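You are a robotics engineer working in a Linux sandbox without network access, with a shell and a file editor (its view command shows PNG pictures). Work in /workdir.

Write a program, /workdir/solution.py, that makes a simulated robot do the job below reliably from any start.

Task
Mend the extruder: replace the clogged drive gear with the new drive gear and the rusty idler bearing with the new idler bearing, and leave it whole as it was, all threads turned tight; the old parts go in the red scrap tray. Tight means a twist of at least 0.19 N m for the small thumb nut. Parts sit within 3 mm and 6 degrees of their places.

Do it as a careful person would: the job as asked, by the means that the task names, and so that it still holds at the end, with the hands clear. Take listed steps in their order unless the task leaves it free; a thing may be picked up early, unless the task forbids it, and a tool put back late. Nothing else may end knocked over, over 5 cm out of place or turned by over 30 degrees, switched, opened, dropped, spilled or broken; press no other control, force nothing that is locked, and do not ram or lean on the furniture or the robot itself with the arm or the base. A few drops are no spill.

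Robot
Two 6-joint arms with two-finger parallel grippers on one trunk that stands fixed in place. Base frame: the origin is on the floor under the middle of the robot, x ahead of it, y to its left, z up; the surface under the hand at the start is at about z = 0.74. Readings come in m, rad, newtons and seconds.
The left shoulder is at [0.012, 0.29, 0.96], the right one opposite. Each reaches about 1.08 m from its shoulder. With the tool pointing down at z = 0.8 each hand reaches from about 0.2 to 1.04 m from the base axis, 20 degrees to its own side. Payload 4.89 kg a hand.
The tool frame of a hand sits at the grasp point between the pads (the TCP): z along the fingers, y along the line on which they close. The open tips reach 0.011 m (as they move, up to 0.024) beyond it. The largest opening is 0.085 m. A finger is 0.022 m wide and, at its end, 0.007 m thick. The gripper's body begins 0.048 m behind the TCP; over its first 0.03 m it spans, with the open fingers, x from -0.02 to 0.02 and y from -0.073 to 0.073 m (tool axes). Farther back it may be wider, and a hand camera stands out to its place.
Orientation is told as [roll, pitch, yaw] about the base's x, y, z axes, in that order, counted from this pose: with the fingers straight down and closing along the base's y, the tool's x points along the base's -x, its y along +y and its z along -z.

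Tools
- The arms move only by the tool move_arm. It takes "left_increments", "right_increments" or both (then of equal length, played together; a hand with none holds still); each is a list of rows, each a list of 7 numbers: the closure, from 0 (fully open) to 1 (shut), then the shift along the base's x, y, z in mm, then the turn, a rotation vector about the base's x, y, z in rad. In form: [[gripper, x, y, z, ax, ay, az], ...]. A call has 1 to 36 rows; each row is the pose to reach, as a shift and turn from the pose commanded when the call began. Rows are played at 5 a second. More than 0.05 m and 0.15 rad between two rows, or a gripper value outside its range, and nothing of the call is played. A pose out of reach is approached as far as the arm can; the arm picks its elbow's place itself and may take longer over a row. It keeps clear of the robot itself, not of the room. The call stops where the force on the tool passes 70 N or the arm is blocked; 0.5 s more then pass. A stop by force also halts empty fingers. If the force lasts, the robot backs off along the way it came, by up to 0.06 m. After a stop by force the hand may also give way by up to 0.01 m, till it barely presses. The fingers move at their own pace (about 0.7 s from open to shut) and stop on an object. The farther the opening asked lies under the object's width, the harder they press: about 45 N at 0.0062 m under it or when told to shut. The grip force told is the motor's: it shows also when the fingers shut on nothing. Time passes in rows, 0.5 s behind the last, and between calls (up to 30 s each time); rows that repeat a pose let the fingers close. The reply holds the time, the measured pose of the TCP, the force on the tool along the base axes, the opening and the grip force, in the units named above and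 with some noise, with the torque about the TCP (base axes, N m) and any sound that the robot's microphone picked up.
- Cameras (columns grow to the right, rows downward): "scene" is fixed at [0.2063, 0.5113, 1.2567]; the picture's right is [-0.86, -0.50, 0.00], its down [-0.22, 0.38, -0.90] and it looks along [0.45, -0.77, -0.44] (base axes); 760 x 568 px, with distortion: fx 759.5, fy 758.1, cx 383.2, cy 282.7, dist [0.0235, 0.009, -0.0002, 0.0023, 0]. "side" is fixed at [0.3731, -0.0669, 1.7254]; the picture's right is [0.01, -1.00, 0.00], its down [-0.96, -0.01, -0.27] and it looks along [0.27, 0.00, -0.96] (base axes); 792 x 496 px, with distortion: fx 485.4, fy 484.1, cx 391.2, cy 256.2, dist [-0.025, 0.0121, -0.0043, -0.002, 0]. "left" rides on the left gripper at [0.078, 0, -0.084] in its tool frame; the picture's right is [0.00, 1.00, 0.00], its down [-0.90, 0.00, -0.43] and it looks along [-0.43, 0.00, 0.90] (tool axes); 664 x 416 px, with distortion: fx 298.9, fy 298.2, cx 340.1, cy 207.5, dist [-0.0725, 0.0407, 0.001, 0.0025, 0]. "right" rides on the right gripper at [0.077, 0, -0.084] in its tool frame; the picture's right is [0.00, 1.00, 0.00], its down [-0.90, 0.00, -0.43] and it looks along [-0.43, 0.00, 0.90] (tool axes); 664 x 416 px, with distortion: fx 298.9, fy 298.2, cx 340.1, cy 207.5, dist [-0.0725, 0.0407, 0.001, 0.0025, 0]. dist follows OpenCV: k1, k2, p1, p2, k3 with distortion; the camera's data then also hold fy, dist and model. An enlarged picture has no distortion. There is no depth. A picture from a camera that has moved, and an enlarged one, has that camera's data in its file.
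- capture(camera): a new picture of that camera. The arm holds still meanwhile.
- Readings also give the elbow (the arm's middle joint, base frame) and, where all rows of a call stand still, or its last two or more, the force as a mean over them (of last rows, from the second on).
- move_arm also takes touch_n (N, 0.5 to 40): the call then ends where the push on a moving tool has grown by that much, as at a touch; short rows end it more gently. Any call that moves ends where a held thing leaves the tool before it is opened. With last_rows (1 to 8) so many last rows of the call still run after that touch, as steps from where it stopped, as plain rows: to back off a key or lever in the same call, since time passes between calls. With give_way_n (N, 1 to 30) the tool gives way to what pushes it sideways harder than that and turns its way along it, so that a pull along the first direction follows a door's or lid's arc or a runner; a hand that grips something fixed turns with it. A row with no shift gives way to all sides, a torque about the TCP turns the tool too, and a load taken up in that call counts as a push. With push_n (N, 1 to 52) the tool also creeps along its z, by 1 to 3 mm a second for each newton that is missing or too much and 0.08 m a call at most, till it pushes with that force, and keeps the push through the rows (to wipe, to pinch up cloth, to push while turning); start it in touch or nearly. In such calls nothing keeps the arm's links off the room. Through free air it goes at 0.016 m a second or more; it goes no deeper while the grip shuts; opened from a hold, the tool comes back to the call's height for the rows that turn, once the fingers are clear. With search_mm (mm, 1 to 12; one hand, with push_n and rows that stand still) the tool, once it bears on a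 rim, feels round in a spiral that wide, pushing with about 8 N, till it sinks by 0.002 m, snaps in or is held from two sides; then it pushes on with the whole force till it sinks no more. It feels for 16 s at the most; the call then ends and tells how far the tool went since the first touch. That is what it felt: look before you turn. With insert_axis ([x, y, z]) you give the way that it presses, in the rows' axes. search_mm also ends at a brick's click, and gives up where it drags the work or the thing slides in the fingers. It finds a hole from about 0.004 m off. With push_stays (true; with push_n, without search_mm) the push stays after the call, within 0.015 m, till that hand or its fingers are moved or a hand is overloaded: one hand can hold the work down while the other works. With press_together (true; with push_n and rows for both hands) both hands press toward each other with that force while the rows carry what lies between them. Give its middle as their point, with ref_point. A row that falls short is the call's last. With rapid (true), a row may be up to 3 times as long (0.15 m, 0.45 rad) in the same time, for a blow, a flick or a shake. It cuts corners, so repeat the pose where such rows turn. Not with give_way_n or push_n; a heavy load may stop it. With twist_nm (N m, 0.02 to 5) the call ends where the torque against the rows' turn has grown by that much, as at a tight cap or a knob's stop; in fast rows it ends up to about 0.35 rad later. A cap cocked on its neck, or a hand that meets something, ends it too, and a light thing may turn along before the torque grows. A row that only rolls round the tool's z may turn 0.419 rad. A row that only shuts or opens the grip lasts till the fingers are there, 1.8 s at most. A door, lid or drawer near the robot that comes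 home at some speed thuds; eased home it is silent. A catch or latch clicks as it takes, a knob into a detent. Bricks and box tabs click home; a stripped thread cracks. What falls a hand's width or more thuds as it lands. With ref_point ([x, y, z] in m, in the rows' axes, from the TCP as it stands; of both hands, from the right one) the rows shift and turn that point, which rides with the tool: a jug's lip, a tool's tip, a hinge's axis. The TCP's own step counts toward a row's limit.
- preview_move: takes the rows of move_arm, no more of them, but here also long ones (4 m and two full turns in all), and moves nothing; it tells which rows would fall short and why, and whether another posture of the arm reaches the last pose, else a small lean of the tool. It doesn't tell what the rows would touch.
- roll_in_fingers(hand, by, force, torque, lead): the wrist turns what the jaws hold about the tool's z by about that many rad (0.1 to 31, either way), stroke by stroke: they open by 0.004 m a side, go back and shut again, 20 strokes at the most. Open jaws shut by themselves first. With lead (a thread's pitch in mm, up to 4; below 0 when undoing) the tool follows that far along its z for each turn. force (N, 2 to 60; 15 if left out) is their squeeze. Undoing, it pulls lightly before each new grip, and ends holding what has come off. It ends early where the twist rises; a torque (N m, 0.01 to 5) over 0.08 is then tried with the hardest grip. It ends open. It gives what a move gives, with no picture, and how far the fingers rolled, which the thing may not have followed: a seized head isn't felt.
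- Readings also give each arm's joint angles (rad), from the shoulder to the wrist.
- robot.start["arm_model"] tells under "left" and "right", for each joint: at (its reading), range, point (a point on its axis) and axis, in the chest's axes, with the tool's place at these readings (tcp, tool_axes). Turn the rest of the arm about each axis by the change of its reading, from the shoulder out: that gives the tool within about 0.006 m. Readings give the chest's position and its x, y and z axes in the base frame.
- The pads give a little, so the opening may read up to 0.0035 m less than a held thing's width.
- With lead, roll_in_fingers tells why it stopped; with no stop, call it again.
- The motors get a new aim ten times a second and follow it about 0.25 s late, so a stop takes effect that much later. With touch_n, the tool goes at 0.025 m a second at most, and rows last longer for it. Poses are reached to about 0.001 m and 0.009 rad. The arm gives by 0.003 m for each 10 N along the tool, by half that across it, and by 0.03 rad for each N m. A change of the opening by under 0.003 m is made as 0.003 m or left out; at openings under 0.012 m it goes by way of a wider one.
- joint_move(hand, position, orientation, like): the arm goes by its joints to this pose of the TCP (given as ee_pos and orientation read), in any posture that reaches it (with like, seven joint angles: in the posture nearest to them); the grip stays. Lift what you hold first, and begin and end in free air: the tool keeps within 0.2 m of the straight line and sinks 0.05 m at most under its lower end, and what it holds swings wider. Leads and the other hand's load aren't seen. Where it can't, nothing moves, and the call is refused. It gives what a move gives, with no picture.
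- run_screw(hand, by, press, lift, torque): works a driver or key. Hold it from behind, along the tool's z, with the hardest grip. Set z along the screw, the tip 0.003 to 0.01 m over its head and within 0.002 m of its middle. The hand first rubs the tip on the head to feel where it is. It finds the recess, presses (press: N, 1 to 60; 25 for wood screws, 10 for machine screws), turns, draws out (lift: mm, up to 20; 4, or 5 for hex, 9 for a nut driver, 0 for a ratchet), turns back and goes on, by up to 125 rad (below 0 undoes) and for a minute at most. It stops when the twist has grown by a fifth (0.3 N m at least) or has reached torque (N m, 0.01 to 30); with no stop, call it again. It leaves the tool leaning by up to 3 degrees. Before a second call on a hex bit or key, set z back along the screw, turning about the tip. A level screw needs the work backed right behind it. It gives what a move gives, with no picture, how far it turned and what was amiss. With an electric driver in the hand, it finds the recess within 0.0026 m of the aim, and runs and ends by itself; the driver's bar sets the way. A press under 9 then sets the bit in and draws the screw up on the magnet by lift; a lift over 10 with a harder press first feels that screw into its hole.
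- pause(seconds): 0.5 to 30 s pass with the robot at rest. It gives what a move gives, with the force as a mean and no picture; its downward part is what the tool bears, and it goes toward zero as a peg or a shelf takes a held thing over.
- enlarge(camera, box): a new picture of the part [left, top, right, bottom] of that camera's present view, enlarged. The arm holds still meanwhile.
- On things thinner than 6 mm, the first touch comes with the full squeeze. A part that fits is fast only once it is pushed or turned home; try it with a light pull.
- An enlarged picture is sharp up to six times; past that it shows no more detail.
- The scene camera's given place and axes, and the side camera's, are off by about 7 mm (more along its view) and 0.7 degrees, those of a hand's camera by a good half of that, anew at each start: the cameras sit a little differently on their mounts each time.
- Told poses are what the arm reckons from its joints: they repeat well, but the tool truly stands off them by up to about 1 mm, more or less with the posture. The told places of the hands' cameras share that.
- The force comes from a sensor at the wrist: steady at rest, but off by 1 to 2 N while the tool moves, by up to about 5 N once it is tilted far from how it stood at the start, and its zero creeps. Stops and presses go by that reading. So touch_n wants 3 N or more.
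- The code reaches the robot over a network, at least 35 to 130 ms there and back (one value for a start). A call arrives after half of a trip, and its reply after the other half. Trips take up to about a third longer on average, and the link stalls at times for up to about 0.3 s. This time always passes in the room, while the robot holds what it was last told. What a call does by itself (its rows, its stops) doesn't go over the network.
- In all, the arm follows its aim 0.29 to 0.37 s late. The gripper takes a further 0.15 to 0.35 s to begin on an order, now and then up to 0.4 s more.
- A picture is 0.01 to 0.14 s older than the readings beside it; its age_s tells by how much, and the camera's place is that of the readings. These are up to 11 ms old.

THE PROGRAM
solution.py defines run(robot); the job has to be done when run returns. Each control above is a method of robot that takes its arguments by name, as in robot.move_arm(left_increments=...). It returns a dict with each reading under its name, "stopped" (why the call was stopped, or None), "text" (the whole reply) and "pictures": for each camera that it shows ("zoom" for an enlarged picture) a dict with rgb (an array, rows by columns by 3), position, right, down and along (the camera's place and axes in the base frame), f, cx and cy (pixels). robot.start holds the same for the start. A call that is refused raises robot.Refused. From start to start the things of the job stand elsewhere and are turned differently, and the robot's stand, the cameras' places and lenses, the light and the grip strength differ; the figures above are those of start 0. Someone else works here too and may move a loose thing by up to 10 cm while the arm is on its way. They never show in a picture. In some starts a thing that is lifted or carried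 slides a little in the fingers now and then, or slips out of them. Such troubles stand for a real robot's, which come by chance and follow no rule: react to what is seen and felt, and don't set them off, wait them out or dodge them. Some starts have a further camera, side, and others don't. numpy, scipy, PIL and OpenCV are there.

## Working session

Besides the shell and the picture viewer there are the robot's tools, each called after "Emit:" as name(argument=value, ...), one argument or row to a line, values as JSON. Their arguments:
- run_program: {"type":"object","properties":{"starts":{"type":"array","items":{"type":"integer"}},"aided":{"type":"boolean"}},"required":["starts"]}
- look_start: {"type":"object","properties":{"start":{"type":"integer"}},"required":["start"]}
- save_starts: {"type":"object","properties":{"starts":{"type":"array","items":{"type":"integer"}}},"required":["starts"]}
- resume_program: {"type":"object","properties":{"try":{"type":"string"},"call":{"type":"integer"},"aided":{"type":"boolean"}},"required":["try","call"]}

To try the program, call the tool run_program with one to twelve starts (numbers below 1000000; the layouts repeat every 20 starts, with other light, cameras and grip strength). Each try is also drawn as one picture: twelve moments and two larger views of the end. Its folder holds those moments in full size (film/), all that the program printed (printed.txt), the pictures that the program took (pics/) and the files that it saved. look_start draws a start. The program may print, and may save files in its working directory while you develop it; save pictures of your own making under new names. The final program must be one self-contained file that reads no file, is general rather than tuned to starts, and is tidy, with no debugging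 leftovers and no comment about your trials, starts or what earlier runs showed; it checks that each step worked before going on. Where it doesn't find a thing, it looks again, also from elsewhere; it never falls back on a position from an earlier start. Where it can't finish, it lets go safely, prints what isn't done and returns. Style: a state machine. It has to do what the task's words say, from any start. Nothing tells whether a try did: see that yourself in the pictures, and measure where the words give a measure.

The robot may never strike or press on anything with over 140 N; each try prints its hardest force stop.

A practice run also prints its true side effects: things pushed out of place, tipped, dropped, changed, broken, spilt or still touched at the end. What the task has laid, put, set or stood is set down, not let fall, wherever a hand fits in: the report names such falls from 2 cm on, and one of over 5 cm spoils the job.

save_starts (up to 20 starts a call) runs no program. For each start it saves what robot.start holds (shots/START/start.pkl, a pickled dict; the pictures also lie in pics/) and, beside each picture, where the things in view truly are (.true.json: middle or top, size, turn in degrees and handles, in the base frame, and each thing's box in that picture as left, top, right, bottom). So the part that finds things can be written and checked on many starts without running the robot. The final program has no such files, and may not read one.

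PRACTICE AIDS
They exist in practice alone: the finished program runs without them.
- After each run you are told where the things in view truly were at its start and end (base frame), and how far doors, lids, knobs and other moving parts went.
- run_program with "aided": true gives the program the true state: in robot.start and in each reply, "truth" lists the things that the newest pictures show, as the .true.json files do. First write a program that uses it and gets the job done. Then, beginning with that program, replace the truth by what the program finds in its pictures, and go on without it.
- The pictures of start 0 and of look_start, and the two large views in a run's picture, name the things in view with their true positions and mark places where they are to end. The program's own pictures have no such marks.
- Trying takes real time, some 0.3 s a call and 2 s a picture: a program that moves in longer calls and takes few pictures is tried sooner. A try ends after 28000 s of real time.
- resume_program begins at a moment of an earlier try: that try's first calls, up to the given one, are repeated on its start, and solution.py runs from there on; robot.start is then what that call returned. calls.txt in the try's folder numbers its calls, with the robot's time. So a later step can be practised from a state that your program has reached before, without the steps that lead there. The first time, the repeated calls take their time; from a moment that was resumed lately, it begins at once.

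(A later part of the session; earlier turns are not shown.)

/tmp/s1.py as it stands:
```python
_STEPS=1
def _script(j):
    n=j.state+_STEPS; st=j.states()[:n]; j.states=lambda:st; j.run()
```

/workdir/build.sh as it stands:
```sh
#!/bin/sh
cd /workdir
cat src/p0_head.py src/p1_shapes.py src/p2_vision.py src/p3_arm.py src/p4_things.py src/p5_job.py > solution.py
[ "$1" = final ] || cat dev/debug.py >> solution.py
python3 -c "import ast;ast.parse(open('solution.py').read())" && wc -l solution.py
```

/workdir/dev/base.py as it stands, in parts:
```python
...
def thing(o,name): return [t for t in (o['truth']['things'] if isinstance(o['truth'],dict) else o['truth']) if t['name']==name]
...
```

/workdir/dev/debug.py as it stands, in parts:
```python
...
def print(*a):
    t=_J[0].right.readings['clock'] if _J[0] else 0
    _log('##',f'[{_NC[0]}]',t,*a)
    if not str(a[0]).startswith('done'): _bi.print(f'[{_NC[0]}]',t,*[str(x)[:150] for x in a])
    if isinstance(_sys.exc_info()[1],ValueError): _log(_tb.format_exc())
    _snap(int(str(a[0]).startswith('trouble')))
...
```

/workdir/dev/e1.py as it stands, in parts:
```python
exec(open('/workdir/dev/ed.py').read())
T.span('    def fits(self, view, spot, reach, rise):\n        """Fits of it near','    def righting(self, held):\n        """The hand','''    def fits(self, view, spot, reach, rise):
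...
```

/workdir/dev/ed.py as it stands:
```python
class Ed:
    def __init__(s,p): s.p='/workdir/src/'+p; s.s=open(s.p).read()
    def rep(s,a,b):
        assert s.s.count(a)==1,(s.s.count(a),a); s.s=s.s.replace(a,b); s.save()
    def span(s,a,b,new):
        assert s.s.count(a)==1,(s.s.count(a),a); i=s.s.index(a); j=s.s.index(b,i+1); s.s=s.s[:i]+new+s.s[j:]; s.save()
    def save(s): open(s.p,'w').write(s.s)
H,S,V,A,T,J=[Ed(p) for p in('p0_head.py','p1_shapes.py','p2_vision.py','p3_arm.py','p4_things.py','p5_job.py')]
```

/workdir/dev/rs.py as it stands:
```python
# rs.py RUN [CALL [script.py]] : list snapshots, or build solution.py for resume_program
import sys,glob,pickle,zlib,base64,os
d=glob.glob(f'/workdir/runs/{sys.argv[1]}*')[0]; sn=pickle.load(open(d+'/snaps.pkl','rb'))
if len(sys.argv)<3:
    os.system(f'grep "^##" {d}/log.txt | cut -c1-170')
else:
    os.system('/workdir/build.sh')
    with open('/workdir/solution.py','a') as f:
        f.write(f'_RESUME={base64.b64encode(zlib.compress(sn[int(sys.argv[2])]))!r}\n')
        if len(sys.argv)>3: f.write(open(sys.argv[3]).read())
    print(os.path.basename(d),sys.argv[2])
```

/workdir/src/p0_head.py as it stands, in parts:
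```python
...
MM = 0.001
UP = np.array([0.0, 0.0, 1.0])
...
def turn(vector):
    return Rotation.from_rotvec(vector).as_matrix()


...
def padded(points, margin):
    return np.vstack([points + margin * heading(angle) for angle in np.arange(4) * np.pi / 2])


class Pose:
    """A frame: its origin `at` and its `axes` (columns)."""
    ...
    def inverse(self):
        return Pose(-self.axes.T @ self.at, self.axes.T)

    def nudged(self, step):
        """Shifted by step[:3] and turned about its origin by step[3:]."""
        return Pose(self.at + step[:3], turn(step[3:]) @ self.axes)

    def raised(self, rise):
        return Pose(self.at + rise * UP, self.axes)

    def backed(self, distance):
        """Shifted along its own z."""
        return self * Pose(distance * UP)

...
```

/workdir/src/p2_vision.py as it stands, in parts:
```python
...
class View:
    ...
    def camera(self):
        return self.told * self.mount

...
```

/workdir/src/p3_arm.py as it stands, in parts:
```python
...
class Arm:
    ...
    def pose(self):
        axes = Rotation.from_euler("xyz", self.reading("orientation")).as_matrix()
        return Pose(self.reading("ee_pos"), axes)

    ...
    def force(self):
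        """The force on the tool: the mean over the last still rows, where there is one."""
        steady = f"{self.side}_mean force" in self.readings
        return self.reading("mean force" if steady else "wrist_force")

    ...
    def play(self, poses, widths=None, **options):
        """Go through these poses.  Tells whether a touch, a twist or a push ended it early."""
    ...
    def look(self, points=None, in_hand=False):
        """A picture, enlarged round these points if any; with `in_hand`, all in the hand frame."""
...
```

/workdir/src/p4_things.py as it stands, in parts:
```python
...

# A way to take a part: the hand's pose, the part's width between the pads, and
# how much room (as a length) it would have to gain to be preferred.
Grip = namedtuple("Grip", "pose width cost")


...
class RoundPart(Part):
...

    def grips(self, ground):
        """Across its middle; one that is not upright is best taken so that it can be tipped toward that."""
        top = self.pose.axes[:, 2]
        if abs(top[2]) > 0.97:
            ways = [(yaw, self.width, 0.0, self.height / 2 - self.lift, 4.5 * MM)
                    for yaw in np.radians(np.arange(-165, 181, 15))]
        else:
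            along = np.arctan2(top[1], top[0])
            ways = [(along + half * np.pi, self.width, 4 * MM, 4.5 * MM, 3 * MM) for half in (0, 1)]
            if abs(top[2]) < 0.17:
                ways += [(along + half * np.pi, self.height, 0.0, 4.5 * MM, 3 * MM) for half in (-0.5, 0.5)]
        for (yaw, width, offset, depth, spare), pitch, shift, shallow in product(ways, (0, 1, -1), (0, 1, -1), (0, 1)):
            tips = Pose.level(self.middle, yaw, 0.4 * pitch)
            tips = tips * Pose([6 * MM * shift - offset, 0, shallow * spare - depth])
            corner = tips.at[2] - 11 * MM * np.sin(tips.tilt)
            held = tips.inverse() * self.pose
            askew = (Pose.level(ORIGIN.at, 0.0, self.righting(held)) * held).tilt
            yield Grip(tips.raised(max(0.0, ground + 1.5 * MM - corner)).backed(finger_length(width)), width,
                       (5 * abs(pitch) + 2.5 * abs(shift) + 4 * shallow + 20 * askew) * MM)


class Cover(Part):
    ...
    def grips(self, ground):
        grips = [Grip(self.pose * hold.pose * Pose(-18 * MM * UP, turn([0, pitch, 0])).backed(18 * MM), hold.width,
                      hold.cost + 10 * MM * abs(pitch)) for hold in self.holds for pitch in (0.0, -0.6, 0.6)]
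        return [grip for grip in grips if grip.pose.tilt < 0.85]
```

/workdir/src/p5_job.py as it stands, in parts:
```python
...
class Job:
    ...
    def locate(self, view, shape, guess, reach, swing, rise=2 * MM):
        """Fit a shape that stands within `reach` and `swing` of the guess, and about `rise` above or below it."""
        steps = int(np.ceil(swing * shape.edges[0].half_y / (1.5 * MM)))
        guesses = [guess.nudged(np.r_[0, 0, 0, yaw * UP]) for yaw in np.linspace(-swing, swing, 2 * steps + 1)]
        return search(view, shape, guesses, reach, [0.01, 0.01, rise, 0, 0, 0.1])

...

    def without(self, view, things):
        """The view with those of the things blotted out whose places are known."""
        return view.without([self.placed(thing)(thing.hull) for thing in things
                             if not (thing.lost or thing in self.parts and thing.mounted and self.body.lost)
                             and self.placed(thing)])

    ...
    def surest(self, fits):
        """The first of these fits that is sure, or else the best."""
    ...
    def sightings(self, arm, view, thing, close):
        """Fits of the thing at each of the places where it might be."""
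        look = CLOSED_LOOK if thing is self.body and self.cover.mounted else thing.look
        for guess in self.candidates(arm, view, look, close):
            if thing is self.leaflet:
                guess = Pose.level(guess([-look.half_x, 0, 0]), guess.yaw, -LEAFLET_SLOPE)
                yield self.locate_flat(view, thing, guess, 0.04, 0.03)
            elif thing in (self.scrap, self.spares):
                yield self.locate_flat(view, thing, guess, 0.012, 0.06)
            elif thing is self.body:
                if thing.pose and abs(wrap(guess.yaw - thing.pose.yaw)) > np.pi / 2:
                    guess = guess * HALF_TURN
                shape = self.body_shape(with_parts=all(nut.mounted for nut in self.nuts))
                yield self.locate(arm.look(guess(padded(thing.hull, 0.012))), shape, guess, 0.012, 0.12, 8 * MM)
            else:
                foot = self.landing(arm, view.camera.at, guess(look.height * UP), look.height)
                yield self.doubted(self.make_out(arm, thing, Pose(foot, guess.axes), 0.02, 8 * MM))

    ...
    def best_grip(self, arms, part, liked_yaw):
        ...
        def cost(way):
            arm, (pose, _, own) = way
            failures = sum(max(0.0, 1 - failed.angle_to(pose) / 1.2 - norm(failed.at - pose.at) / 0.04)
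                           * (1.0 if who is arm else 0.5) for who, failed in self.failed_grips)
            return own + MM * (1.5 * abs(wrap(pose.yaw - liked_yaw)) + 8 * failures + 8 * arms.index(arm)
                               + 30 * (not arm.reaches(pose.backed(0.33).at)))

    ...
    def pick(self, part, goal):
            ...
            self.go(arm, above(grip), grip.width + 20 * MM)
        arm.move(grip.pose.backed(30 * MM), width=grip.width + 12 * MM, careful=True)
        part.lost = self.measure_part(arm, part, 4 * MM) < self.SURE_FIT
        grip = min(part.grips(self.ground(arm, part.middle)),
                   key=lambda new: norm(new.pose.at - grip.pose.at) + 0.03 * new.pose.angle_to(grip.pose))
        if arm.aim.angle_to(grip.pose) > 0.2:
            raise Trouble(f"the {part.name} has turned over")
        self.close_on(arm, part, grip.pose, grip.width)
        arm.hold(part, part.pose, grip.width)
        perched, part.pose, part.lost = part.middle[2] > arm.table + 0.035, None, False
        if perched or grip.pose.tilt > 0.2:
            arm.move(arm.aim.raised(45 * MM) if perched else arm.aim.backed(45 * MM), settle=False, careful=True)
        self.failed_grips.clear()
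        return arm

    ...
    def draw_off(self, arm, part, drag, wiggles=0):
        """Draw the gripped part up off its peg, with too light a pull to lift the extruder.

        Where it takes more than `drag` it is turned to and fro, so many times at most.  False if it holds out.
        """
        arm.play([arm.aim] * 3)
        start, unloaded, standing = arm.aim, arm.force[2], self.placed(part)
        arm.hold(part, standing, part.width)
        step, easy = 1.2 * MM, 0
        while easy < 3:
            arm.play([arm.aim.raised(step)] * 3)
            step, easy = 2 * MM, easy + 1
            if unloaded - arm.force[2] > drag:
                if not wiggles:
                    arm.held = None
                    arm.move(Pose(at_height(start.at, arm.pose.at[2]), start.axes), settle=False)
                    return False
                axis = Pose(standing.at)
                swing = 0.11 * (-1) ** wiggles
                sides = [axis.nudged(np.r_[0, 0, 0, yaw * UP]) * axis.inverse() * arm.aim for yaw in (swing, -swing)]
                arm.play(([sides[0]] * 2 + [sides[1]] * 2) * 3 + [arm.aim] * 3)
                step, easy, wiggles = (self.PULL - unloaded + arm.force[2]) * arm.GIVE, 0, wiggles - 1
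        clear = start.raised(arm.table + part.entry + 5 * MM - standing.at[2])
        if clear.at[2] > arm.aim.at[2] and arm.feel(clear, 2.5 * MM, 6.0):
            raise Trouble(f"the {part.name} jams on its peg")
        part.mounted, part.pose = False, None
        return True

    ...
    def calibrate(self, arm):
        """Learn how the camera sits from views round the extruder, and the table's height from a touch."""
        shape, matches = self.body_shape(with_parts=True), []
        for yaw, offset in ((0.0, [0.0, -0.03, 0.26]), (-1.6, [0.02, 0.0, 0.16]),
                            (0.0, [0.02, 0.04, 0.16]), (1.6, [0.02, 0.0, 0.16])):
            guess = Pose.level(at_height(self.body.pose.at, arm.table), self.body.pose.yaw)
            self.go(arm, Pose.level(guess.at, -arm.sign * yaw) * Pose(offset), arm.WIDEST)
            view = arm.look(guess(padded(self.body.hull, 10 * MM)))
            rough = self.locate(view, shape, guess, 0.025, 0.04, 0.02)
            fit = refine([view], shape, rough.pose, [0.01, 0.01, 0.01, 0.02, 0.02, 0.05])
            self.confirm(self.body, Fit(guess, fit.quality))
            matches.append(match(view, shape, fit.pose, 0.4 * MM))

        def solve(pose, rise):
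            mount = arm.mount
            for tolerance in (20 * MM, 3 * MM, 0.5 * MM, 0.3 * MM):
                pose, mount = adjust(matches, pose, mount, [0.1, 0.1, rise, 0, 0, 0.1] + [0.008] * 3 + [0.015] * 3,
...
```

```bash
cd /workdir && for r in 024_start201 022_start114 034_start318; do echo $r; grep "draw_off<scrap_part" runs/$r/log.txt | sed -E 's/^\[([0-9]+)\] \S+ . \S+ ([0-9]+) .*p \[\S+ \S+ (\S+)\] e.* F \[\S+ \S+ (\S+)\] Tz (\S+).*/\2:\3,\4,\5/' | tr '\n' ' '; echo; done
```

```text
024_start201
3:821.1,-0.2,0.02 3:821.9,-0.4,0.01 3:823.8,-0.9,0.0 3:825.7,-1.1,0.0 8:844.0,-1.0,-0.01 3:820.8,-1.0,0.01 3:820.8,-3.7,0.01 15:821.2,-3.8,-0.07 3:821.2,-3.8,-0.02 15:822.1,-3.8,-0.07 3:822.1,-6.6,-0.04 15:822.6,-3.8,-0.06 3:822.6,-6.6,-0.02 15:823.4,-3.6,-0.07 3:823.4,-6.2,-0.03 15:824.5,-3.7,-0.08 3:824.5,-6.2,-0.03 15:825.3,-4.1,-0.07 3:825.3,-6.7,-0.02 15:826.2,-4.1,-0.08 3:826.2,-6.7,-0.04 15:827.2,-3.8,-0.07 3:827.2,-6.4,-0.04 15:827.6,-4.3,-0.11 3:827.6,-6.4,-0.06 15:828.6,-3.8,-0.08 3:828.6,-6.2,-0.03 15:829.2,-4.4,-0.06 3:829.2,-6.8,-0.02 15:830.2,-3.7,-0.07 3:830.2,-6.5,-0.02 15:831.3,-4.0,-0.03 3:831.3,-6.8,0.0 15:832.1,-3.3,-0.01 3:832.1,-6.1,0.0 15:833.8,-0.7,-0.04 3:833.8,-5.6,-0.01 15:835.8,-0.9,0.02 3:837.6,-0.6,0.01 3:839.6,-1.0,0.02 3:841.5,-1.0,0.0 1:841.4,-0.9,0.0 
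022_start114
3:820.5,0.2,0.0 3:820.9,-1.2,-0.02 3:823.0,-1.6,-0.03 3:824.4,-1.9,-0.03 8:842.8,-2.3,-0.01 3:819.9,0.1,0.02 3:819.9,-2.3,0.03 3:820.2,-7.7,0.03 15:821.1,-7.1,-0.1 3:821.1,-6.6,-0.07 15:821.5,-3.2,-0.1 3:821.5,-5.6,-0.04 15:822.3,-4.6,-0.11 3:822.3,-4.8,-0.05 15:822.8,-3.7,-0.09 3:822.8,-5.6,-0.04 15:823.2,-3.8,-0.09 3:823.2,-3.8,-0.04 15:823.6,-4.1,-0.09 3:823.6,-4.1,-0.05 15:823.9,-3.6,-0.09 3:824.0,-5.8,-0.04 15:824.9,-3.8,-0.1 3:825.0,-5.6,-0.04 15:825.4,-3.6,-0.07 3:825.4,-5.8,-0.05 15:825.8,-4.2,-0.06 3:825.8,-4.2,-0.03 15:826.3,-4.0,-0.09 3:826.3,-3.9,-0.04 15:826.7,-4.2,-0.07 3:826.7,-4.2,-0.03 15:827.1,-4.2,-0.1 3:827.1,-4.4,-0.04 15:827.5,-4.5,-0.08 3:827.5,-4.6,-0.04 15:827.9,-3.5,-0.08 3:827.9,-5.7,-0.04 15:828.3,-4.2,-0.08 3:828.3,-4.4,-0.02 15:828.8,-3.6,-0.03 3:828.8,-3.8,-0.02 15:829.7,-3.4,-0.05 3:829.7,-3.3,-0.02 15:830.4,-4.1,-0.05 3:830.4,-4.0,-0.03 15:831.1,-3.6,0.01 3:831.1,-4.0,0.02 15:831.9,-0.8,-0.03 3:831.9,-5.5,-0.02 15:833.5,-1.3,0.01 3:835.3,-1.3,0.01 3:837.1,-1.7,-0.01 3:839.2,-1.4,0.0 1:841.1,-1.0,0.0 
034_start318
3:821.0,0.7,0.02 3:821.2,0.6,0.02 3:823.3,-0.4,-0.01 3:825.4,-0.2,-0.01 8:843.3,-0.7,-0.02 3:821.0,1.0,0.01 3:821.0,-1.6,0.01 15:821.3,-0.2,-0.07 3:821.2,-5.2,-0.04 15:822.0,-2.9,0.07 3:822.0,-3.0,0.02 15:822.4,-3.1,-0.07 3:822.4,-3.1,-0.03 15:822.8,-3.2,0.03 3:822.8,-3.2,0.02 15:823.3,-3.0,-0.05 3:823.3,-3.2,-0.03 15:823.8,-3.1,0.06 3:824.1,-3.2,0.02 15:824.5,-3.3,-0.08 3:824.5,-3.2,-0.04 15:825.0,-3.3,0.04 3:825.0,-3.3,0.02 15:825.4,-3.3,-0.06 3:825.4,-3.1,-0.02 15:825.8,-3.1,0.05 3:825.8,-3.2,0.02 15:826.2,-3.2,-0.06 3:826.2,-3.2,-0.02 15:826.7,-3.1,0.06 3:826.7,-3.2,0.02 15:827.1,-3.2,-0.06 3:827.1,-3.2,-0.02 15:827.8,-3.0,0.06 3:827.8,-3.1,0.03 15:828.3,-3.3,-0.05 3:828.3,-3.2,-0.01 15:828.9,-3.4,0.05 3:828.9,-3.2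,0.04 15:829.4,-1.8,-0.03 3:829.4,-2.9,0.0 15:829.7,-3.2,0.06 3:829.7,-3.4,0.01 15:830.2,-3.1,-0.05 3:830.2,-2.9,-0.02 15:831.0,-0.7,0.04 3:831.0,-5.7,0.02 15:832.6,-0.6,-0.01 3:832.6,-5.4,-0.01 15:833.7,-0.4,0.03 3:833.7,-5.0,-0.01 15:835.4,-0.2,0.0 3:836.9,-0.2,0.0 3:838.8,-0.1,-0.01 3:840.8,-0.3,-0.01 1:841.7,-0.5,0.0 
```

```bash
cd /workdir && cat > /tmp/ed2.py <<'EOF'
exec(open('/workdir/dev/ed.py').read())
T.rep('''# A way to take a part: the hand's pose, the part's width between the pads, and
# how much room (as a length) it would have to gain to be preferred.
Grip = namedtuple("Grip", "pose width cost")
''','''# A way to take a part: the hand's pose, the part's width between the pads, how much room (as a
# length) it would have to gain to be preferred, and by how much the closing pads will roll the part.
Grip = namedtuple("Grip", "pose width cost slant", defaults=[0.0])


def swung(pose, vector):
    """A hand's pose, turned by this vector in its own axes about the middle of the pads' ends."""
    return pose * Pose(-18 * MM * UP, turn(vector)).backed(18 * MM)
''')
T.span('''    def grips(self, ground):
        grips = [Grip(self.pose * hold.pose''','''        return [grip for grip in grips if''','''    def grips(self, ground):
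        """Its thin plate need not be met squarely."""
        grips = [Grip(swung(swung(self.pose * hold.pose, [0, pitch, 0]), [slant, 0, 0]), hold.width,
                      hold.cost + 10 * MM * (abs(pitch) + abs(slant)), slant)
                 for hold in self.holds for pitch in (0.0, -0.6, 0.6)
                 for slant in ((0.0, -0.4, 0.4) if hold.width < self.width else (0.0,))]
''')
J.rep('''            arm, (pose, _, own) = way
''','''            arm, (pose, _, own, _) = way
''')
J.rep('''        arm.hold(part, part.pose, grip.width)
''','''        arm.hold(part, swung(grip.pose, [grip.slant, 0, 0]) * grip.pose.inverse() * part.pose, grip.width)
''')
J.rep('''    def without(self, view, things):''','''    def locate_body(self, view, shape, guess, reach, swing):
        """The same for the extruder, with a camera that may yet be off along its line of sight."""
        ray = guess.at - view.camera.at
        return self.surest(self.locate(view, shape, Pose(guess.at + ray * rise / ray[2], guess.axes), reach, swing, 0.02)
                           for rise in np.array([0, 10, -10, 20, -20]) * MM)

    def without(self, view, things):''')
J.rep("yield self.locate(arm.look(guess(padded(thing.hull, 0.012))), shape, guess, 0.012, 0.12, 8 * MM)","yield self.locate_body(arm.look(guess(padded(thing.hull, 0.012))), shape, guess, 0.012, 0.12)")
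J.rep("rough = self.locate(view, shape, guess, 0.025, 0.04, 0.02)","rough = self.locate_body(view, shape, guess, 0.025, 0.04)")
J.span('''                axis = Pose(standing.at)
''','''                step, easy, wiggles =''','''                axis, swing = Pose(standing.at), 0.11 * (-1) ** wiggles
                middle = arm.aim.raised(min(0.0, self.PULL - unloaded + arm.force[2]) * arm.GIVE)
                sides = [axis.nudged(np.r_[0, 0, 0, yaw * UP]) * axis.inverse() * middle for yaw in (swing, -swing)]
                arm.play([middle] + ([sides[0]] * 2 + [sides[1]] * 2) * 3 + [middle] * 3)
''')
EOF
python3 /tmp/ed2.py && python3 dev/names.py | grep -v "unused local"; python3 dev/rs.py 030_start306 308 /tmp/s1.py
```

```text
unused globals set()
unused attrs {'PITCH'}
unknown attrs {'corner', 'half_x', '_replace', 'high', 'half_y', 'low', 'y', 'x'}
long []
1863 solution.py
030_start306 308
```

Emit:
resume_program(
  try="030_start306",
  call=308,
  aided=true,
)

```text
start 306: the program ran to its end; ended at 1088 s after 160 calls; force stops 0; side effects: none; picture: runs/035_start306/film.png
truly, at the start (base frame, m): extruder body middle [0.474, 0.077, 0.787], turned -70.0 degrees; new drive gear middle [0.623, 0.112, 0.747], turned -5.0 degrees; new idler bearing middle [0.595, 0.393, 0.749], turned -38.0 degrees; extruder cover middle [0.474, 0.077, 0.807], turned -70.0 degrees; small thumb nut middle [0.461, 0.111, 0.826], turned -70.0 degrees; small thumb nut middle [0.487, 0.042, 0.826], turned -70.0 degrees; clogged drive gear middle [0.47, 0.087, 0.801], turned -70.0 degrees; rusty idler bearing middle [0.478, 0.066, 0.801], turned -70.0 degrees; red scrap tray top [0.569, -0.101, 0.744], turned -63.0 degrees; extruder spares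 tray middle [0.568, 0.344, 0.744], turned -89.0 degrees; scrap tray middle [0.569, -0.101, 0.752], turned -63.0 degrees; leaflet middle [0.793, 0.064, 0.873], turned -85.0 degrees
truly, at the end (base frame, m): extruder body middle [0.472, 0.082, 0.787], turned -73.0 degrees; new drive gear middle [0.469, 0.093, 0.801], turned -79.0 degrees; new idler bearing middle [0.475, 0.071, 0.801], turned -111.0 degrees; extruder cover middle [0.439, -0.269, 0.752], turned -1.0 degrees; small thumb nut middle [0.41, -0.139, 0.746], turned -116.0 degrees; small thumb nut middle [0.417, -0.053, 0.753], turned 148.0 degrees; clogged drive gear middle [0.579, -0.121, 0.751], turned 0.0 degrees; rusty idler bearing middle [0.572, -0.09, 0.749], turned -1.0 degrees; red scrap tray top [0.569, -0.101, 0.744], turned -63.0 degrees; extruder spares tray middle [0.568, 0.344, 0.744], turned -89.0 degrees
[331] 773.6 trouble at 'fit the cover': the left hand met something on its way
[352] 833.4 trouble at 'fit the cover': the left hand met something on its way
[377] 899.0 trouble at 'fit the cover': the left hand met something on its way
[387] 918.0 trouble at 'fit the cover': the cover did not come to rest where it should
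[393] 926.6 trouble at 'fit the cover': the cover did not come to rest where it should
[399] 935.5 trouble at 'fit the cover': the cover did not come to rest where it should
[405] 944.2 trouble at 'fit the cover': the cover did not come to rest where it should
[411] 952.8 trouble at 'fit the cover': the cover did not come to rest where it should
[431] 1004.9 trouble at 'fit the cover': the left hand met something on its way
[455] 1063.6 trouble at 'fit the cover': the left hand met something on its way
[468] 1088.4 NOT DONE: fit the cover
real 465 cpu 67 pics 32
```

```bash
cd /workdir && python3 dev/lg.py 035_start306 324 470 180 'withdraw|rest|full$|measure_body|look_at_peg|r move<travel<go [0-9]+  p \[(570|600|599|569|45[0-9]|47[0-9])' | cut -c1-180
```

```text
[325] 752.7 l move<travel<go 14  p [345.7,94.1,871.3] o [-0.223,-0.621,-0.218] F [-0.6,-0.6,1.0] Tz 0.13 w 24.7 0.1  
[327] 763.0 l move<pick<recover 20  p [390.2,65.7,803.7] o [-0.235,-0.635,-0.21] F [-0.4,-0.1,1.0] Tz 0.05 w 16.9 0.1  
[329] 770.8 l feel<close_on<pick 10  p [404.9,55.1,781.7] o [-0.227,-0.646,-0.217] F [-1.0,0.3,0.4] Tz 0.07 w 16.9 0.1  
[330] 772.1 l set_fingers<close_on<pick 1  p [404.7,55.1,782.1] o [-0.227,-0.647,-0.223] F [-1.2,0.3,1.9] Tz 0.08 w 5.7 47.5  
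[331] 773.6 l move<pick<recover 9  p [398.9,57.5,788.9] e [17.7,-12.9,-27.4] o [-0.227,-0.64,-0.227] F [-3.5,-0.5,0.6] Tz 0.05 w 5.7 47.3 STOP4 touch
## [331] 773.6 trouble at 'fit the cover': the left hand met something on its way
[334] 782.3 l move<travel<go 20  p [430.5,-266.5,855.9] e [1.3,0.6,0.1] o [-0.353] F [0.2,-0.4,-1.0] Tz 0.04 w 5.7 46.9  
[335] pic #10 measure_grip<set_down<park_part COVER q 0.59 [9.15,23.04,-30.59] rpy [-88.9,-26.5,-179.9]
[336] 784.1 l move<set_down<park_part 2  p [428.7,-266.1,822.1] e [1.0,0.1,0.2] o [-0.361] F [0.0,0.0,-0.7] Tz 0.05 w 5.7 46.9  
[337] 786.8 l feel<set_down<park_part 16  p [428.8,-266.0,807.8] e [1.1,0.2,15.9] o [-0.361] F [-0.3,0.2,0.5] Tz 0.04 w 5.7 46.9 STOP10 touch
[338] 788.3 l set_fingers<let_go<set_down 1  p [428.8,-266.0,807.9] o [-0.361] F [-0.4,0.3,-0.2] Tz 0.04 w 12.7 0.0  
[339] 789.2 l move<set_down<park_part 1  p [427.9,-265.7,837.5] o [-0.361] F [-0.3,-0.3,-0.5] Tz 0.03 w 12.7 0.0  
[341] 797.5 r move<travel<go 10  p [504.1,-292.3,884.9] o [-0.023,0.456,-0.358] F [-0.8,0.1,-0.6] Tz -0.03 w 24.7 0.1  
[343] 804.4 r move<travel<go 11  p [492.1,-201.0,882.6] o [-0.45,0.002,-0.463] F [0.2,-0.0,-0.4] Tz 0.01 w 24.7 0.1  
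[344] 808.9 r move<pick<fetch 19  p [475.0,-234.1,806.4] o [-0.45,0.002,-0.463] F [-0.0,-0.3,-0.0] Tz 0.05 w 16.9 0.1  
[346] 814.9 r feel<close_on<pick 8  p [470.9,-244.9,786.5] o [-0.421,0.072,-0.501] F [0.5,0.2,-0.1] Tz 0.01 w 16.9 0.0  
[347] 816.2 r set_fingers<close_on<pick 1  p [471.0,-244.9,785.5] o [-0.421,0.072,-0.501] F [0.0,0.1,-0.1] Tz 0.01 w 5.7 46.8  
[348] 818.7 r move<pick<fetch 9  p [482.3,-229.5,827.2] o [-0.421,0.072,-0.501] F [-0.3,0.0,-0.9] Tz 0.0 w 5.7 47.0  
[349] 825.1 r move<travel<go 28  p [469.6,-0.1,910.0] o [-0.782,0.002,3.14] F [-0.4,-0.2,-0.3] Tz -0.03 w 5.7 46.1  
[350] pic #13 measure_grip<hand_over<fetch COVER q 0.53 [-16.08,23.17,-26.44] rpy [-89.7,0.1,179.9]
[351] 828.7 l move<travel<hand_over 11  p [513.3,86.4,959.1] o [-0.78,0.004,-0.007] F [0.2,0.3,-0.1] Tz 0.07 w 48.1 0.1  
[352] 833.4 l move<hand_over<fetch 18  p [514.6,31.7,904.7] e [0.8,1.7,1.7] o [-0.775,0.002,-0.005] F [-0.6,5.4,3.2] Tz 0.04 w 48.1 0.3 STOP18 touch
## [352] 833.4 trouble at 'fit the cover': the left hand met something on its way
[360] 855.5 r move<travel<go 42  p [421.0,-263.9,827.3] o [-2.368] F [-0.2,0.3,0.2] Tz 0.02 w 5.7 46.8  
[361] pic #14 measure_grip<set_down<park_part COVER q 0.56 [-18.9,23.34,-13.1] rpy [-90.1,25.3,179.5]
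[362] 857.0 r move<set_down<park_part 1  p [419.1,-265.5,804.3] o [-2.377] F [0.2,-0.2,0.6] Tz 0.01 w 5.7 46.7  
[363] 859.2 r feel<set_down<park_part 16  p [419.5,-265.5,793.6] e [0.4,0.2,19.4] o [-2.377] F [-0.2,0.8,0.5] Tz 0.01 w 5.7 46.3 STOP8 touch
[364] 860.7 r set_fingers<let_go<set_down 1  p [419.5,-265.5,793.7] o [-2.377] F [-0.1,0.3,0.6] Tz 0.01 w 12.7 0.0  
[365] 861.6 r move<set_down<park_part 1  p [419.5,-265.6,824.5] o [-2.377] F [-0.2,0.0,-0.3] Tz 0.0 w 12.7 0.1  
[368] 872.6 r move<travel<go 11  p [466.6,-316.8,884.1] o [0.436,0.0,0.745] F [-0.8,0.5,-0.2] Tz -0.05 w 24.7 0.0  
[369] 877.1 r move<pick<fetch 19  p [442.7,-291.1,808.0] o [0.436,0.0,0.745] F [-0.8,0.5,0.1] Tz -0.01 w 16.9 0.0  
[371] 883.4 r feel<close_on<pick 11  p [433.1,-281.7,781.1] o [0.438,0.002,0.737] F [-1.0,0.3,-0.2] Tz -0.03 w 16.9 0.0  
[372] 884.7 r set_fingers<close_on<pick 1  p [433.2,-281.7,781.1] o [0.438,0.0,0.737] F [-0.8,0.2,0.2] Tz -0.02 w 6.0 47.0  
[373] 887.2 r move<pick<fetch 9  p [446.3,-295.2,821.3] o [0.438,0.002,0.737] F [-1.2,0.2,-0.9] Tz -0.08 w 6.0 46.8  
[374] 891.0 r move<travel<go 15  p [469.2,0.1,910.0] o [0.785,-0.002,0.002] F [0.1,0.2,0.2] Tz -0.02 w 6.0 46.8  
[375] pic #17 measure_grip<hand_over<fetch COVER q 0.74 [11.47,-23.2,-12.15] rpy [-89.8,-9.6,0.3]
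[376] 894.6 l move<travel<hand_over 11  p [506.9,73.5,973.6] o [-0.772,-0.12,-0.112] F [-0.3,0.3,-0.2] Tz 0.12 w 48.1 0.1  
[377] 899.0 l move<hand_over<fetch 19  p [508.1,19.6,919.4] e [0.1,2.5,2.8] o [-0.77,-0.122,-0.112] F [-1.9,6.1,4.0] Tz 0.06 w 48.1 0.1 STOP19 touch
## [377] 899.0 trouble at 'fit the cover': the left hand met something on its way
[384] 914.4 r move<travel<go 13  p [429.0,-249.2,819.0] o [-0.007] F [-0.2,-0.1,0.2] Tz 0.03 w 5.7 46.4  
[385] pic #18 measure_grip<set_down<park_part COVER q 0.45 [9.52,-23.24,-7.48] rpy [-90.4,-13.2,0.2]
[386] 916.0 r move<set_down<park_part 2  p [430.2,-249.5,791.8] o [-0.007] F [-0.6,0.2,0.6] Tz 0.0 w 5.7 47.4  
[387] 918.0 r feel<set_down<park_part 16  p [430.6,-249.4,784.1] e [0.0,0.2,22.4] o [-0.007] F [-0.4,-0.1,0.8] Tz 0.04 w 5.7 46.8 STOP7 touch
[390] 923.3 r move<travel<go 3  p [430.2,-249.4,816.5] o [-0.007] F [-0.1,0.1,0.4] Tz 0.02 w 5.7 46.8  
[391] pic #19 measure_grip<set_down<park_part COVER q 0.45 [9.71,-23.3,-8.05] rpy [-90.5,-12.7,0.1]
[392] 924.7 r move<set_down<park_part 1  p [429.8,-249.3,792.3] o [-0.007] F [0.0,0.4,0.2] Tz 0.02 w 5.7 47.4  
[393] 926.6 r feel<set_down<park_part 16  p [431.2,-249.5,784.0] e [0.8,0.0,22.0] o [-0.007] F [-0.8,-0.1,2.5] Tz 0.03 w 5.7 46.7 STOP7 touch
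[396] 932.0 r move<travel<go 3  p [430.2,-249.5,817.3] o [-0.007] F [-0.2,0.2,0.3] Tz 0.03 w 5.7 46.9  
[397] pic #20 measure_grip<set_down<park_part COVER q 0.45 [9.4,-23.26,-7.33] rpy [-90.4,-13.2,0.2]
[398] 933.6 r move<set_down<park_part 2  p [429.7,-249.7,791.0] e [-1.0,-0.1,-0.6] o [-0.007] F [-0.2,-0.1,0.3] Tz 0.02 w 5.7 47.2  
[399] 935.5 r feel<set_down<park_part 16  p [430.3,-249.8,784.1] e [-0.4,-0.2,22.5] o [-0.007] F [-0.5,0.2,0.7] Tz 0.02 w 5.7 47.0 STOP6 touch
[402] 940.8 r move<travel<go 3  p [430.6,-249.9,816.3] o [-0.007] F [-0.0,-0.0,0.3] Tz 0.02 w 5.7 46.6  
[403] pic #21 measure_grip<set_down<park_part COVER q 0.45 [9.48,-23.26,-7.5] rpy [-90.4,-13.2,0.2]
[404] 942.3 r move<set_down<park_part 1  p [430.2,-249.8,791.8] o [-0.007] F [-0.3,0.1,0.1] Tz 0.02 w 5.7 47.1  
[405] 944.2 r feel<set_down<park_part 16  p [430.6,-249.8,784.1] e [-0.0,-0.2,22.4] o [-0.007] F [0.0,-0.2,0.8] Tz 0.02 w 5.7 46.2 STOP7 touch
[408] 949.5 r move<travel<go 3  p [430.2,-249.7,816.7] o [-0.007] F [-0.2,-0.2,0.5] Tz 0.01 w 5.7 46.7  
[409] pic #22 measure_grip<set_down<park_part COVER q 0.45 [9.53,-23.26,-7.62] rpy [-90.4,-13.1,0.2]
[410] 951.0 r move<set_down<park_part 1  p [430.2,-249.5,791.4] o [-0.007] F [0.0,0.2,0.7] Tz 0.01 w 5.7 46.1  
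[411] 952.8 r feel<set_down<park_part 16  p [430.9,-249.4,784.0] e [0.3,0.2,22.2] o [-0.007] F [-0.9,-0.2,3.3] Tz 0.02 w 5.7 46.6 STOP6 touch
[414] 958.2 r move<travel<go 3  p [430.3,-249.3,816.7] o [-0.007] F [-0.1,0.1,0.2] Tz 0.03 w 5.7 47.1  
[415] pic #23 measure_grip<set_down<park_part COVER q 0.46 [8.13,-22.25,-3.46] rpy [-87.6,-41.6,0.8]
[416] 959.7 r move<set_down<park_part 1  p [432.2,-250.2,801.3] o [-0.007] F [-0.6,-0.4,0.3] Tz 0.01 w 5.7 47.1  
[417] 962.7 r feel<set_down<park_part 16  p [432.3,-250.3,784.1] e [-0.2,0.3,13.0] o [-0.007] F [0.0,0.6,1.0] Tz 0.03 w 5.7 46.9 STOP12 touch
[418] 964.0 r set_fingers<let_go<set_down 1  p [432.3,-250.3,784.1] o [-0.007] F [-0.1,0.2,0.6] Tz 0.02 w 12.7 0.1  
[419] 965.0 r move<set_down<park_part 1  p [432.3,-250.4,814.1] o [-0.007] F [-0.6,0.0,0.3] Tz -0.02 w 12.7 0.0  
[420] 968.3 r move<travel<go 13  p [344.6,-207.7,863.6] o [-0.361,-0.722,0.009] F [2.1,-0.8,1.2] Tz 0.1 w 24.7 0.0  
[422] 976.9 r move<travel<go 14  p [433.5,-320.8,884.0] o [0.441,-0.002,-0.008] F [-0.2,-0.1,0.6] Tz 0.0 w 24.7 0.1  
[423] 981.4 r move<pick<fetch 19  p [434.5,-285.8,808.3] o [0.433,0.0,-0.009] F [-0.6,-0.1,0.5] Tz -0.01 w 16.9 0.0  
[425] 989.0 r feel<close_on<pick 12  p [432.2,-271.2,779.1] o [0.386,-0.047,-0.039] F [-0.2,-0.6,0.8] Tz 0.02 w 16.9 0.0  
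[426] 990.7 r set_fingers<close_on<pick 1  p [432.2,-271.3,779.2] o [0.386,-0.049,-0.039] F [-0.4,-0.2,1.0] Tz 0.0 w 6.0 46.9  
[427] 993.4 r move<pick<fetch 10  p [429.5,-287.9,820.7] o [0.384,-0.047,-0.038] F [-0.6,-0.4,-0.2] Tz -0.02 w 5.7 47.0  
[428] 997.1 r move<travel<go 15  p [469.2,-0.3,910.3] o [0.789,0.002,0.0] F [-0.1,-0.0,-0.1] Tz -0.01 w 5.7 46.8  
[429] pic #26 measure_grip<hand_over<fetch COVER q 0.54 [14.92,-23.32,-19.79] rpy [-89.5,-8.0,-0.7]
[430] 1000.7 l move<travel<hand_over 11  p [513.1,77.4,967.6] o [-0.77,-0.087,-0.107] F [-0.6,-0.0,-0.2] Tz 0.14 w 48.1 0.0  
[431] 1004.9 l move<hand_over<fetch 18  p [512.0,24.4,913.6] e [-0.3,2.4,3.0] o [-0.77,-0.087,-0.107] F [-0.4,1.9,0.5] Tz 0.08 w 48.1 0.0 STOP17 touch
## [431] 1004.9 trouble at 'fit the cover': the left hand met something on its way
[438] 1019.9 r move<travel<go 12  p [425.1,-249.4,825.8] o [-0.011] F [-0.2,-0.5,0.4] Tz 0.03 w 5.7 46.6  
[439] pic #27 measure_grip<set_down<park_part COVER q 0.57 [15.34,-23.59,-25.1] rpy [-90.4,0.2,-1.0]
[440] 1021.5 r move<set_down<park_part 1  p [424.3,-248.7,801.2] o [-0.011] F [-0.6,0.2,0.7] Tz 0.02 w 5.7 47.1  
[441] 1024.3 r feel<set_down<park_part 16  p [425.0,-248.8,784.4] e [0.4,0.3,13.2] o [-0.019] F [0.0,0.0,1.1] Tz 0.02 w 5.7 46.0 STOP11 touch
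[442] 1026.0 r set_fingers<let_go<set_down 1  p [424.9,-248.8,784.4] o [-0.019] F [-0.4,-0.1,0.8] Tz 0.02 w 12.7 0.2  
[443] 1027.0 r move<set_down<park_part 1  p [424.2,-249.2,814.3] o [-0.019] F [-0.6,-0.1,0.4] Tz 0.02 w 12.7 0.1  
[444] 1029.0 r move<travel<go 6  p [425.0,-247.9,894.9] o [-0.034] F [-0.5,-0.3,0.4] Tz 0.02 w 24.7 0.0  
[446] 1035.1 r move<travel<go 8  p [423.5,-319.3,884.0] o [0.436,0.002,-0.021] F [-0.2,-0.1,0.5] Tz -0.01 w 24.7 0.0  
[447] 1039.7 r move<pick<fetch 19  p [424.6,-284.7,809.5] o [0.436,0.0,-0.021] F [-0.5,0.0,0.8] Tz -0.03 w 16.9 0.1  
[449] 1047.6 r feel<close_on<pick 12  p [424.7,-269.6,779.5] o [0.391,-0.035,-0.044] F [0.2,-0.2,1.1] Tz 0.02 w 16.9 0.1  
[450] 1049.1 r set_fingers<close_on<pick 1  p [424.7,-269.5,778.9] o [0.392,-0.035,-0.052] F [-0.6,-0.3,1.2] Tz -0.02 w 5.7 46.3  
[451] 1051.8 r move<pick<fetch 10  p [422.7,-286.2,820.1] o [0.392,-0.035,-0.052] F [-0.1,-0.2,0.1] Tz -0.01 w 5.7 46.8  
[453] pic #30 measure_grip<hand_over<fetch COVER q 0.48 [15.18,-23.34,-19.14] rpy [-89.6,-9.0,-0.7]
[454] 1059.2 l move<travel<hand_over 11  p [514.2,78.4,968.2] o [-0.773,-0.103,-0.122] F [-0.1,0.1,0.2] Tz 0.08 w 48.1 0.0  
[455] 1063.6 l move<hand_over<fetch 19  p [514.1,24.9,913.1] e [0.6,2.8,2.2] o [-0.768,-0.105,-0.122] F [0.1,5.9,3.8] Tz 0.09 w 48.1 0.1 STOP19 touch
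## [455] 1063.6 trouble at 'fit the cover': the left hand met something on its way
[462] 1078.8 r move<travel<go 12  p [424.9,-248.9,825.9] o [-0.019] F [-0.1,-0.3,0.4] Tz 0.01 w 5.7 46.6  
[463] pic #31 measure_grip<set_down<park_part COVER q 0.53 [15.76,-23.45,-24.35] rpy [-90.2,-0.9,-0.7]
[464] 1080.5 r move<set_down<park_part 1  p [424.5,-248.6,800.5] o [-0.019] F [-0.2,0.1,0.3] Tz 0.04 w 5.7 47.0  
[465] 1083.5 r feel<set_down<park_part 16  p [424.9,-248.6,783.1] e [0.6,0.5,12.3] o [-0.019] F [-0.4,-0.1,1.0] Tz 0.02 w 5.7 46.3 STOP12 touch
[466] 1084.8 r set_fingers<let_go<set_down 1  p [424.8,-248.6,783.1] o [-0.019] F [-0.3,-0.1,0.7] Tz 0.02 w 12.7 0.1  
[467] 1085.7 r move<set_down<park_part 1  p [424.5,-248.9,812.8] o [-0.019] F [-0.2,-0.1,0.1] Tz 0.01 w 12.7 0.0  
## [468] 1088.4 NOT DONE: fit the cover
```

```bash
cd /workdir && grep -h "move<hand_over<fetch 1[0-9]\|measure_grip<hand_over" runs/02*/log.txt runs/030*/log.txt | awk '/move</{print prev; print} /measure_grip/{prev=$0}' | cut -c1-200 | sed 's/; the commanded.*//' | head -40; cat > /tmp/t1.py <<'EOF'
def _script(j):
    j.robot.enlarge(camera='scene',box=[100,100,600,480])
    j.robot.capture(camera='left'); j.robot.capture(camera='right')
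EOF
python3 dev/rs.py 035_start306 455 /tmp/t1.py
```

```text
    fit measure_grip<hand_over<fetch COVER q 0.79 [-28.28, -1.09, 1.23] rpy [179.8, 0.1, -179.9]
[274] 617.7 r move<hand_over<fetch 19 {'touch_n': 6} p [426.4, -35.7, 915.4] e [0.2, 0.3, 0.1] o [0.789, 0.0, 0.007] F [1.5, -2.7, 2.5] Tz 0.12 w 21.1 0.0  
    fit measure_grip<hand_over<fetch COVER q 0.65 [-16.68, -24.15, -28.71] rpy [87.4, -1.8, 179.9]
[310] 721.6 l move<hand_over<fetch 18 {'touch_n': 6} p [425.7, 29.9, 902.6] e [0.3, 0.1, -0.1] o [-0.74, 0.019, 0.023] F [0.3, 1.6, 1.6] Tz 0.02 w 48.3 0.1  
    fit measure_grip<hand_over<fetch COVER q 0.76 [-17.75, -23.56, -21.81] rpy [91.1, -7.2, 179.8]
[346] 745.9 r move<hand_over<fetch 19 {'touch_n': 6} p [515.7, -24.8, 907.7] e [0.2, -0.1, 0.0] o [0.805, -0.089, 0.094] F [-1.1, 0.2, 0.1] Tz -0.15 w 48.0 0.0  
    fit measure_grip<hand_over<fetch COVER q 0.74 [-27.66, -0.03, 2.15] rpy [-180.0, 0.4, -179.9]
[294] 682.3 l move<hand_over<fetch 18 {'touch_n': 6} p [427.5, 34.8, 914.6] e [0.6, 0.0, -0.2] o [-0.787, -0.007, -0.007] F [-0.0, 1.2, -0.6] Tz 0.06 w 21.3 0.0  
    fit measure_grip<hand_over<fetch COVER q 0.56 [14.77, -23.88, -27.48] rpy [91.8, 4.0, 179.5]
[302] 703.1 r move<hand_over<fetch 18 {'touch_n': 6} p [426.0, -29.5, 902.3] e [-0.6, 0.2, -0.1] o [0.817, 0.049, -0.053] F [-0.1, -0.1, 0.1] Tz -0.02 w 48.1 0.1  
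1863 solution.py
035_start306 455
```

Emit:
resume_program(
  try="035_start306",
  call=455,
  aided=true,
)

```text
start 306: the program ran to its end; ended at 1064 s after 5 calls; force stops 0; side effects: ex cover is still touched; picture: runs/036_start306/film.png
truly, at the start (base frame, m): extruder body middle [0.474, 0.077, 0.787], turned -70.0 degrees; new drive gear middle [0.623, 0.112, 0.747], turned -5.0 degrees; new idler bearing middle [0.595, 0.393, 0.749], turned -38.0 degrees; extruder cover middle [0.474, 0.077, 0.807], turned -70.0 degrees; small thumb nut middle [0.461, 0.111, 0.826], turned -70.0 degrees; small thumb nut middle [0.487, 0.042, 0.826], turned -70.0 degrees; clogged drive gear middle [0.47, 0.087, 0.801], turned -70.0 degrees; rusty idler bearing middle [0.478, 0.066, 0.801], turned -70.0 degrees; red scrap tray top [0.569, -0.101, 0.744], turned -63.0 degrees; extruder spares tray middle [0.568, 0.344, 0.744], turned -89.0 degrees; scrap tray middle [0.569, -0.101, 0.752], turned -63.0 degrees; leaflet middle [0.793, 0.064, 0.873], turned -85.0 degrees
truly, at the end (base frame, m): extruder body middle [0.472, 0.082, 0.787], turned -73.0 degrees; new drive gear middle [0.469, 0.093, 0.801], turned -79.0 degrees; new idler bearing middle [0.475, 0.071, 0.801], turned -111.0 degrees; extruder cover middle [0.485, 0.008, 0.883], turned 1.0 degrees; small thumb nut middle [0.41, -0.139, 0.746], turned -116.0 degrees; small thumb nut middle [0.417, -0.053, 0.753], turned 148.0 degrees; clogged drive gear middle [0.579, -0.121, 0.751], turned 0.0 degrees; rusty idler bearing middle [0.572, -0.09, 0.749], turned -1.0 degrees; red scrap tray top [0.569, -0.101, 0.744], turned -63.0 degrees; scrap tray middle [0.569,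 -0.101, 0.752], turned -63.0 degrees; leaflet middle [0.793, 0.064, 0.873], turned -85.0 degrees; extruder spares tray middle [0.568, 0.344, 0.744], turned -89.0 degrees
real 358 cpu 1 pics 2
```

```bash
cd /workdir && ls runs/036_start306/pics | tail -5; python3 - <<'EOF'
import cv2,glob,numpy as np
fs=sorted(glob.glob('/workdir/runs/036_start306/pics/*.png')+glob.glob('/workdir/runs/036_start306/pics/*.jpg'))[-3:]
print(fs)
ims=[cv2.resize(cv2.imread(f),(700,470)) for f in fs]
ims.append(cv2.resize(cv2.imread('/workdir/runs/036_start306/film.png')[-600:],(700,470)))
cv2.imwrite('/workdir/dev/a.png',np.vstack([np.hstack(ims[:2]),np.hstack(ims[2:])]))
EOF
```

```text
516_zoom.png
517_left.json
517_left.png
518_right.json
518_right.png
['/workdir/runs/036_start306/pics/516_zoom.png', '/workdir/runs/036_start306/pics/517_left.png', '/workdir/runs/036_start306/pics/518_right.png']
```

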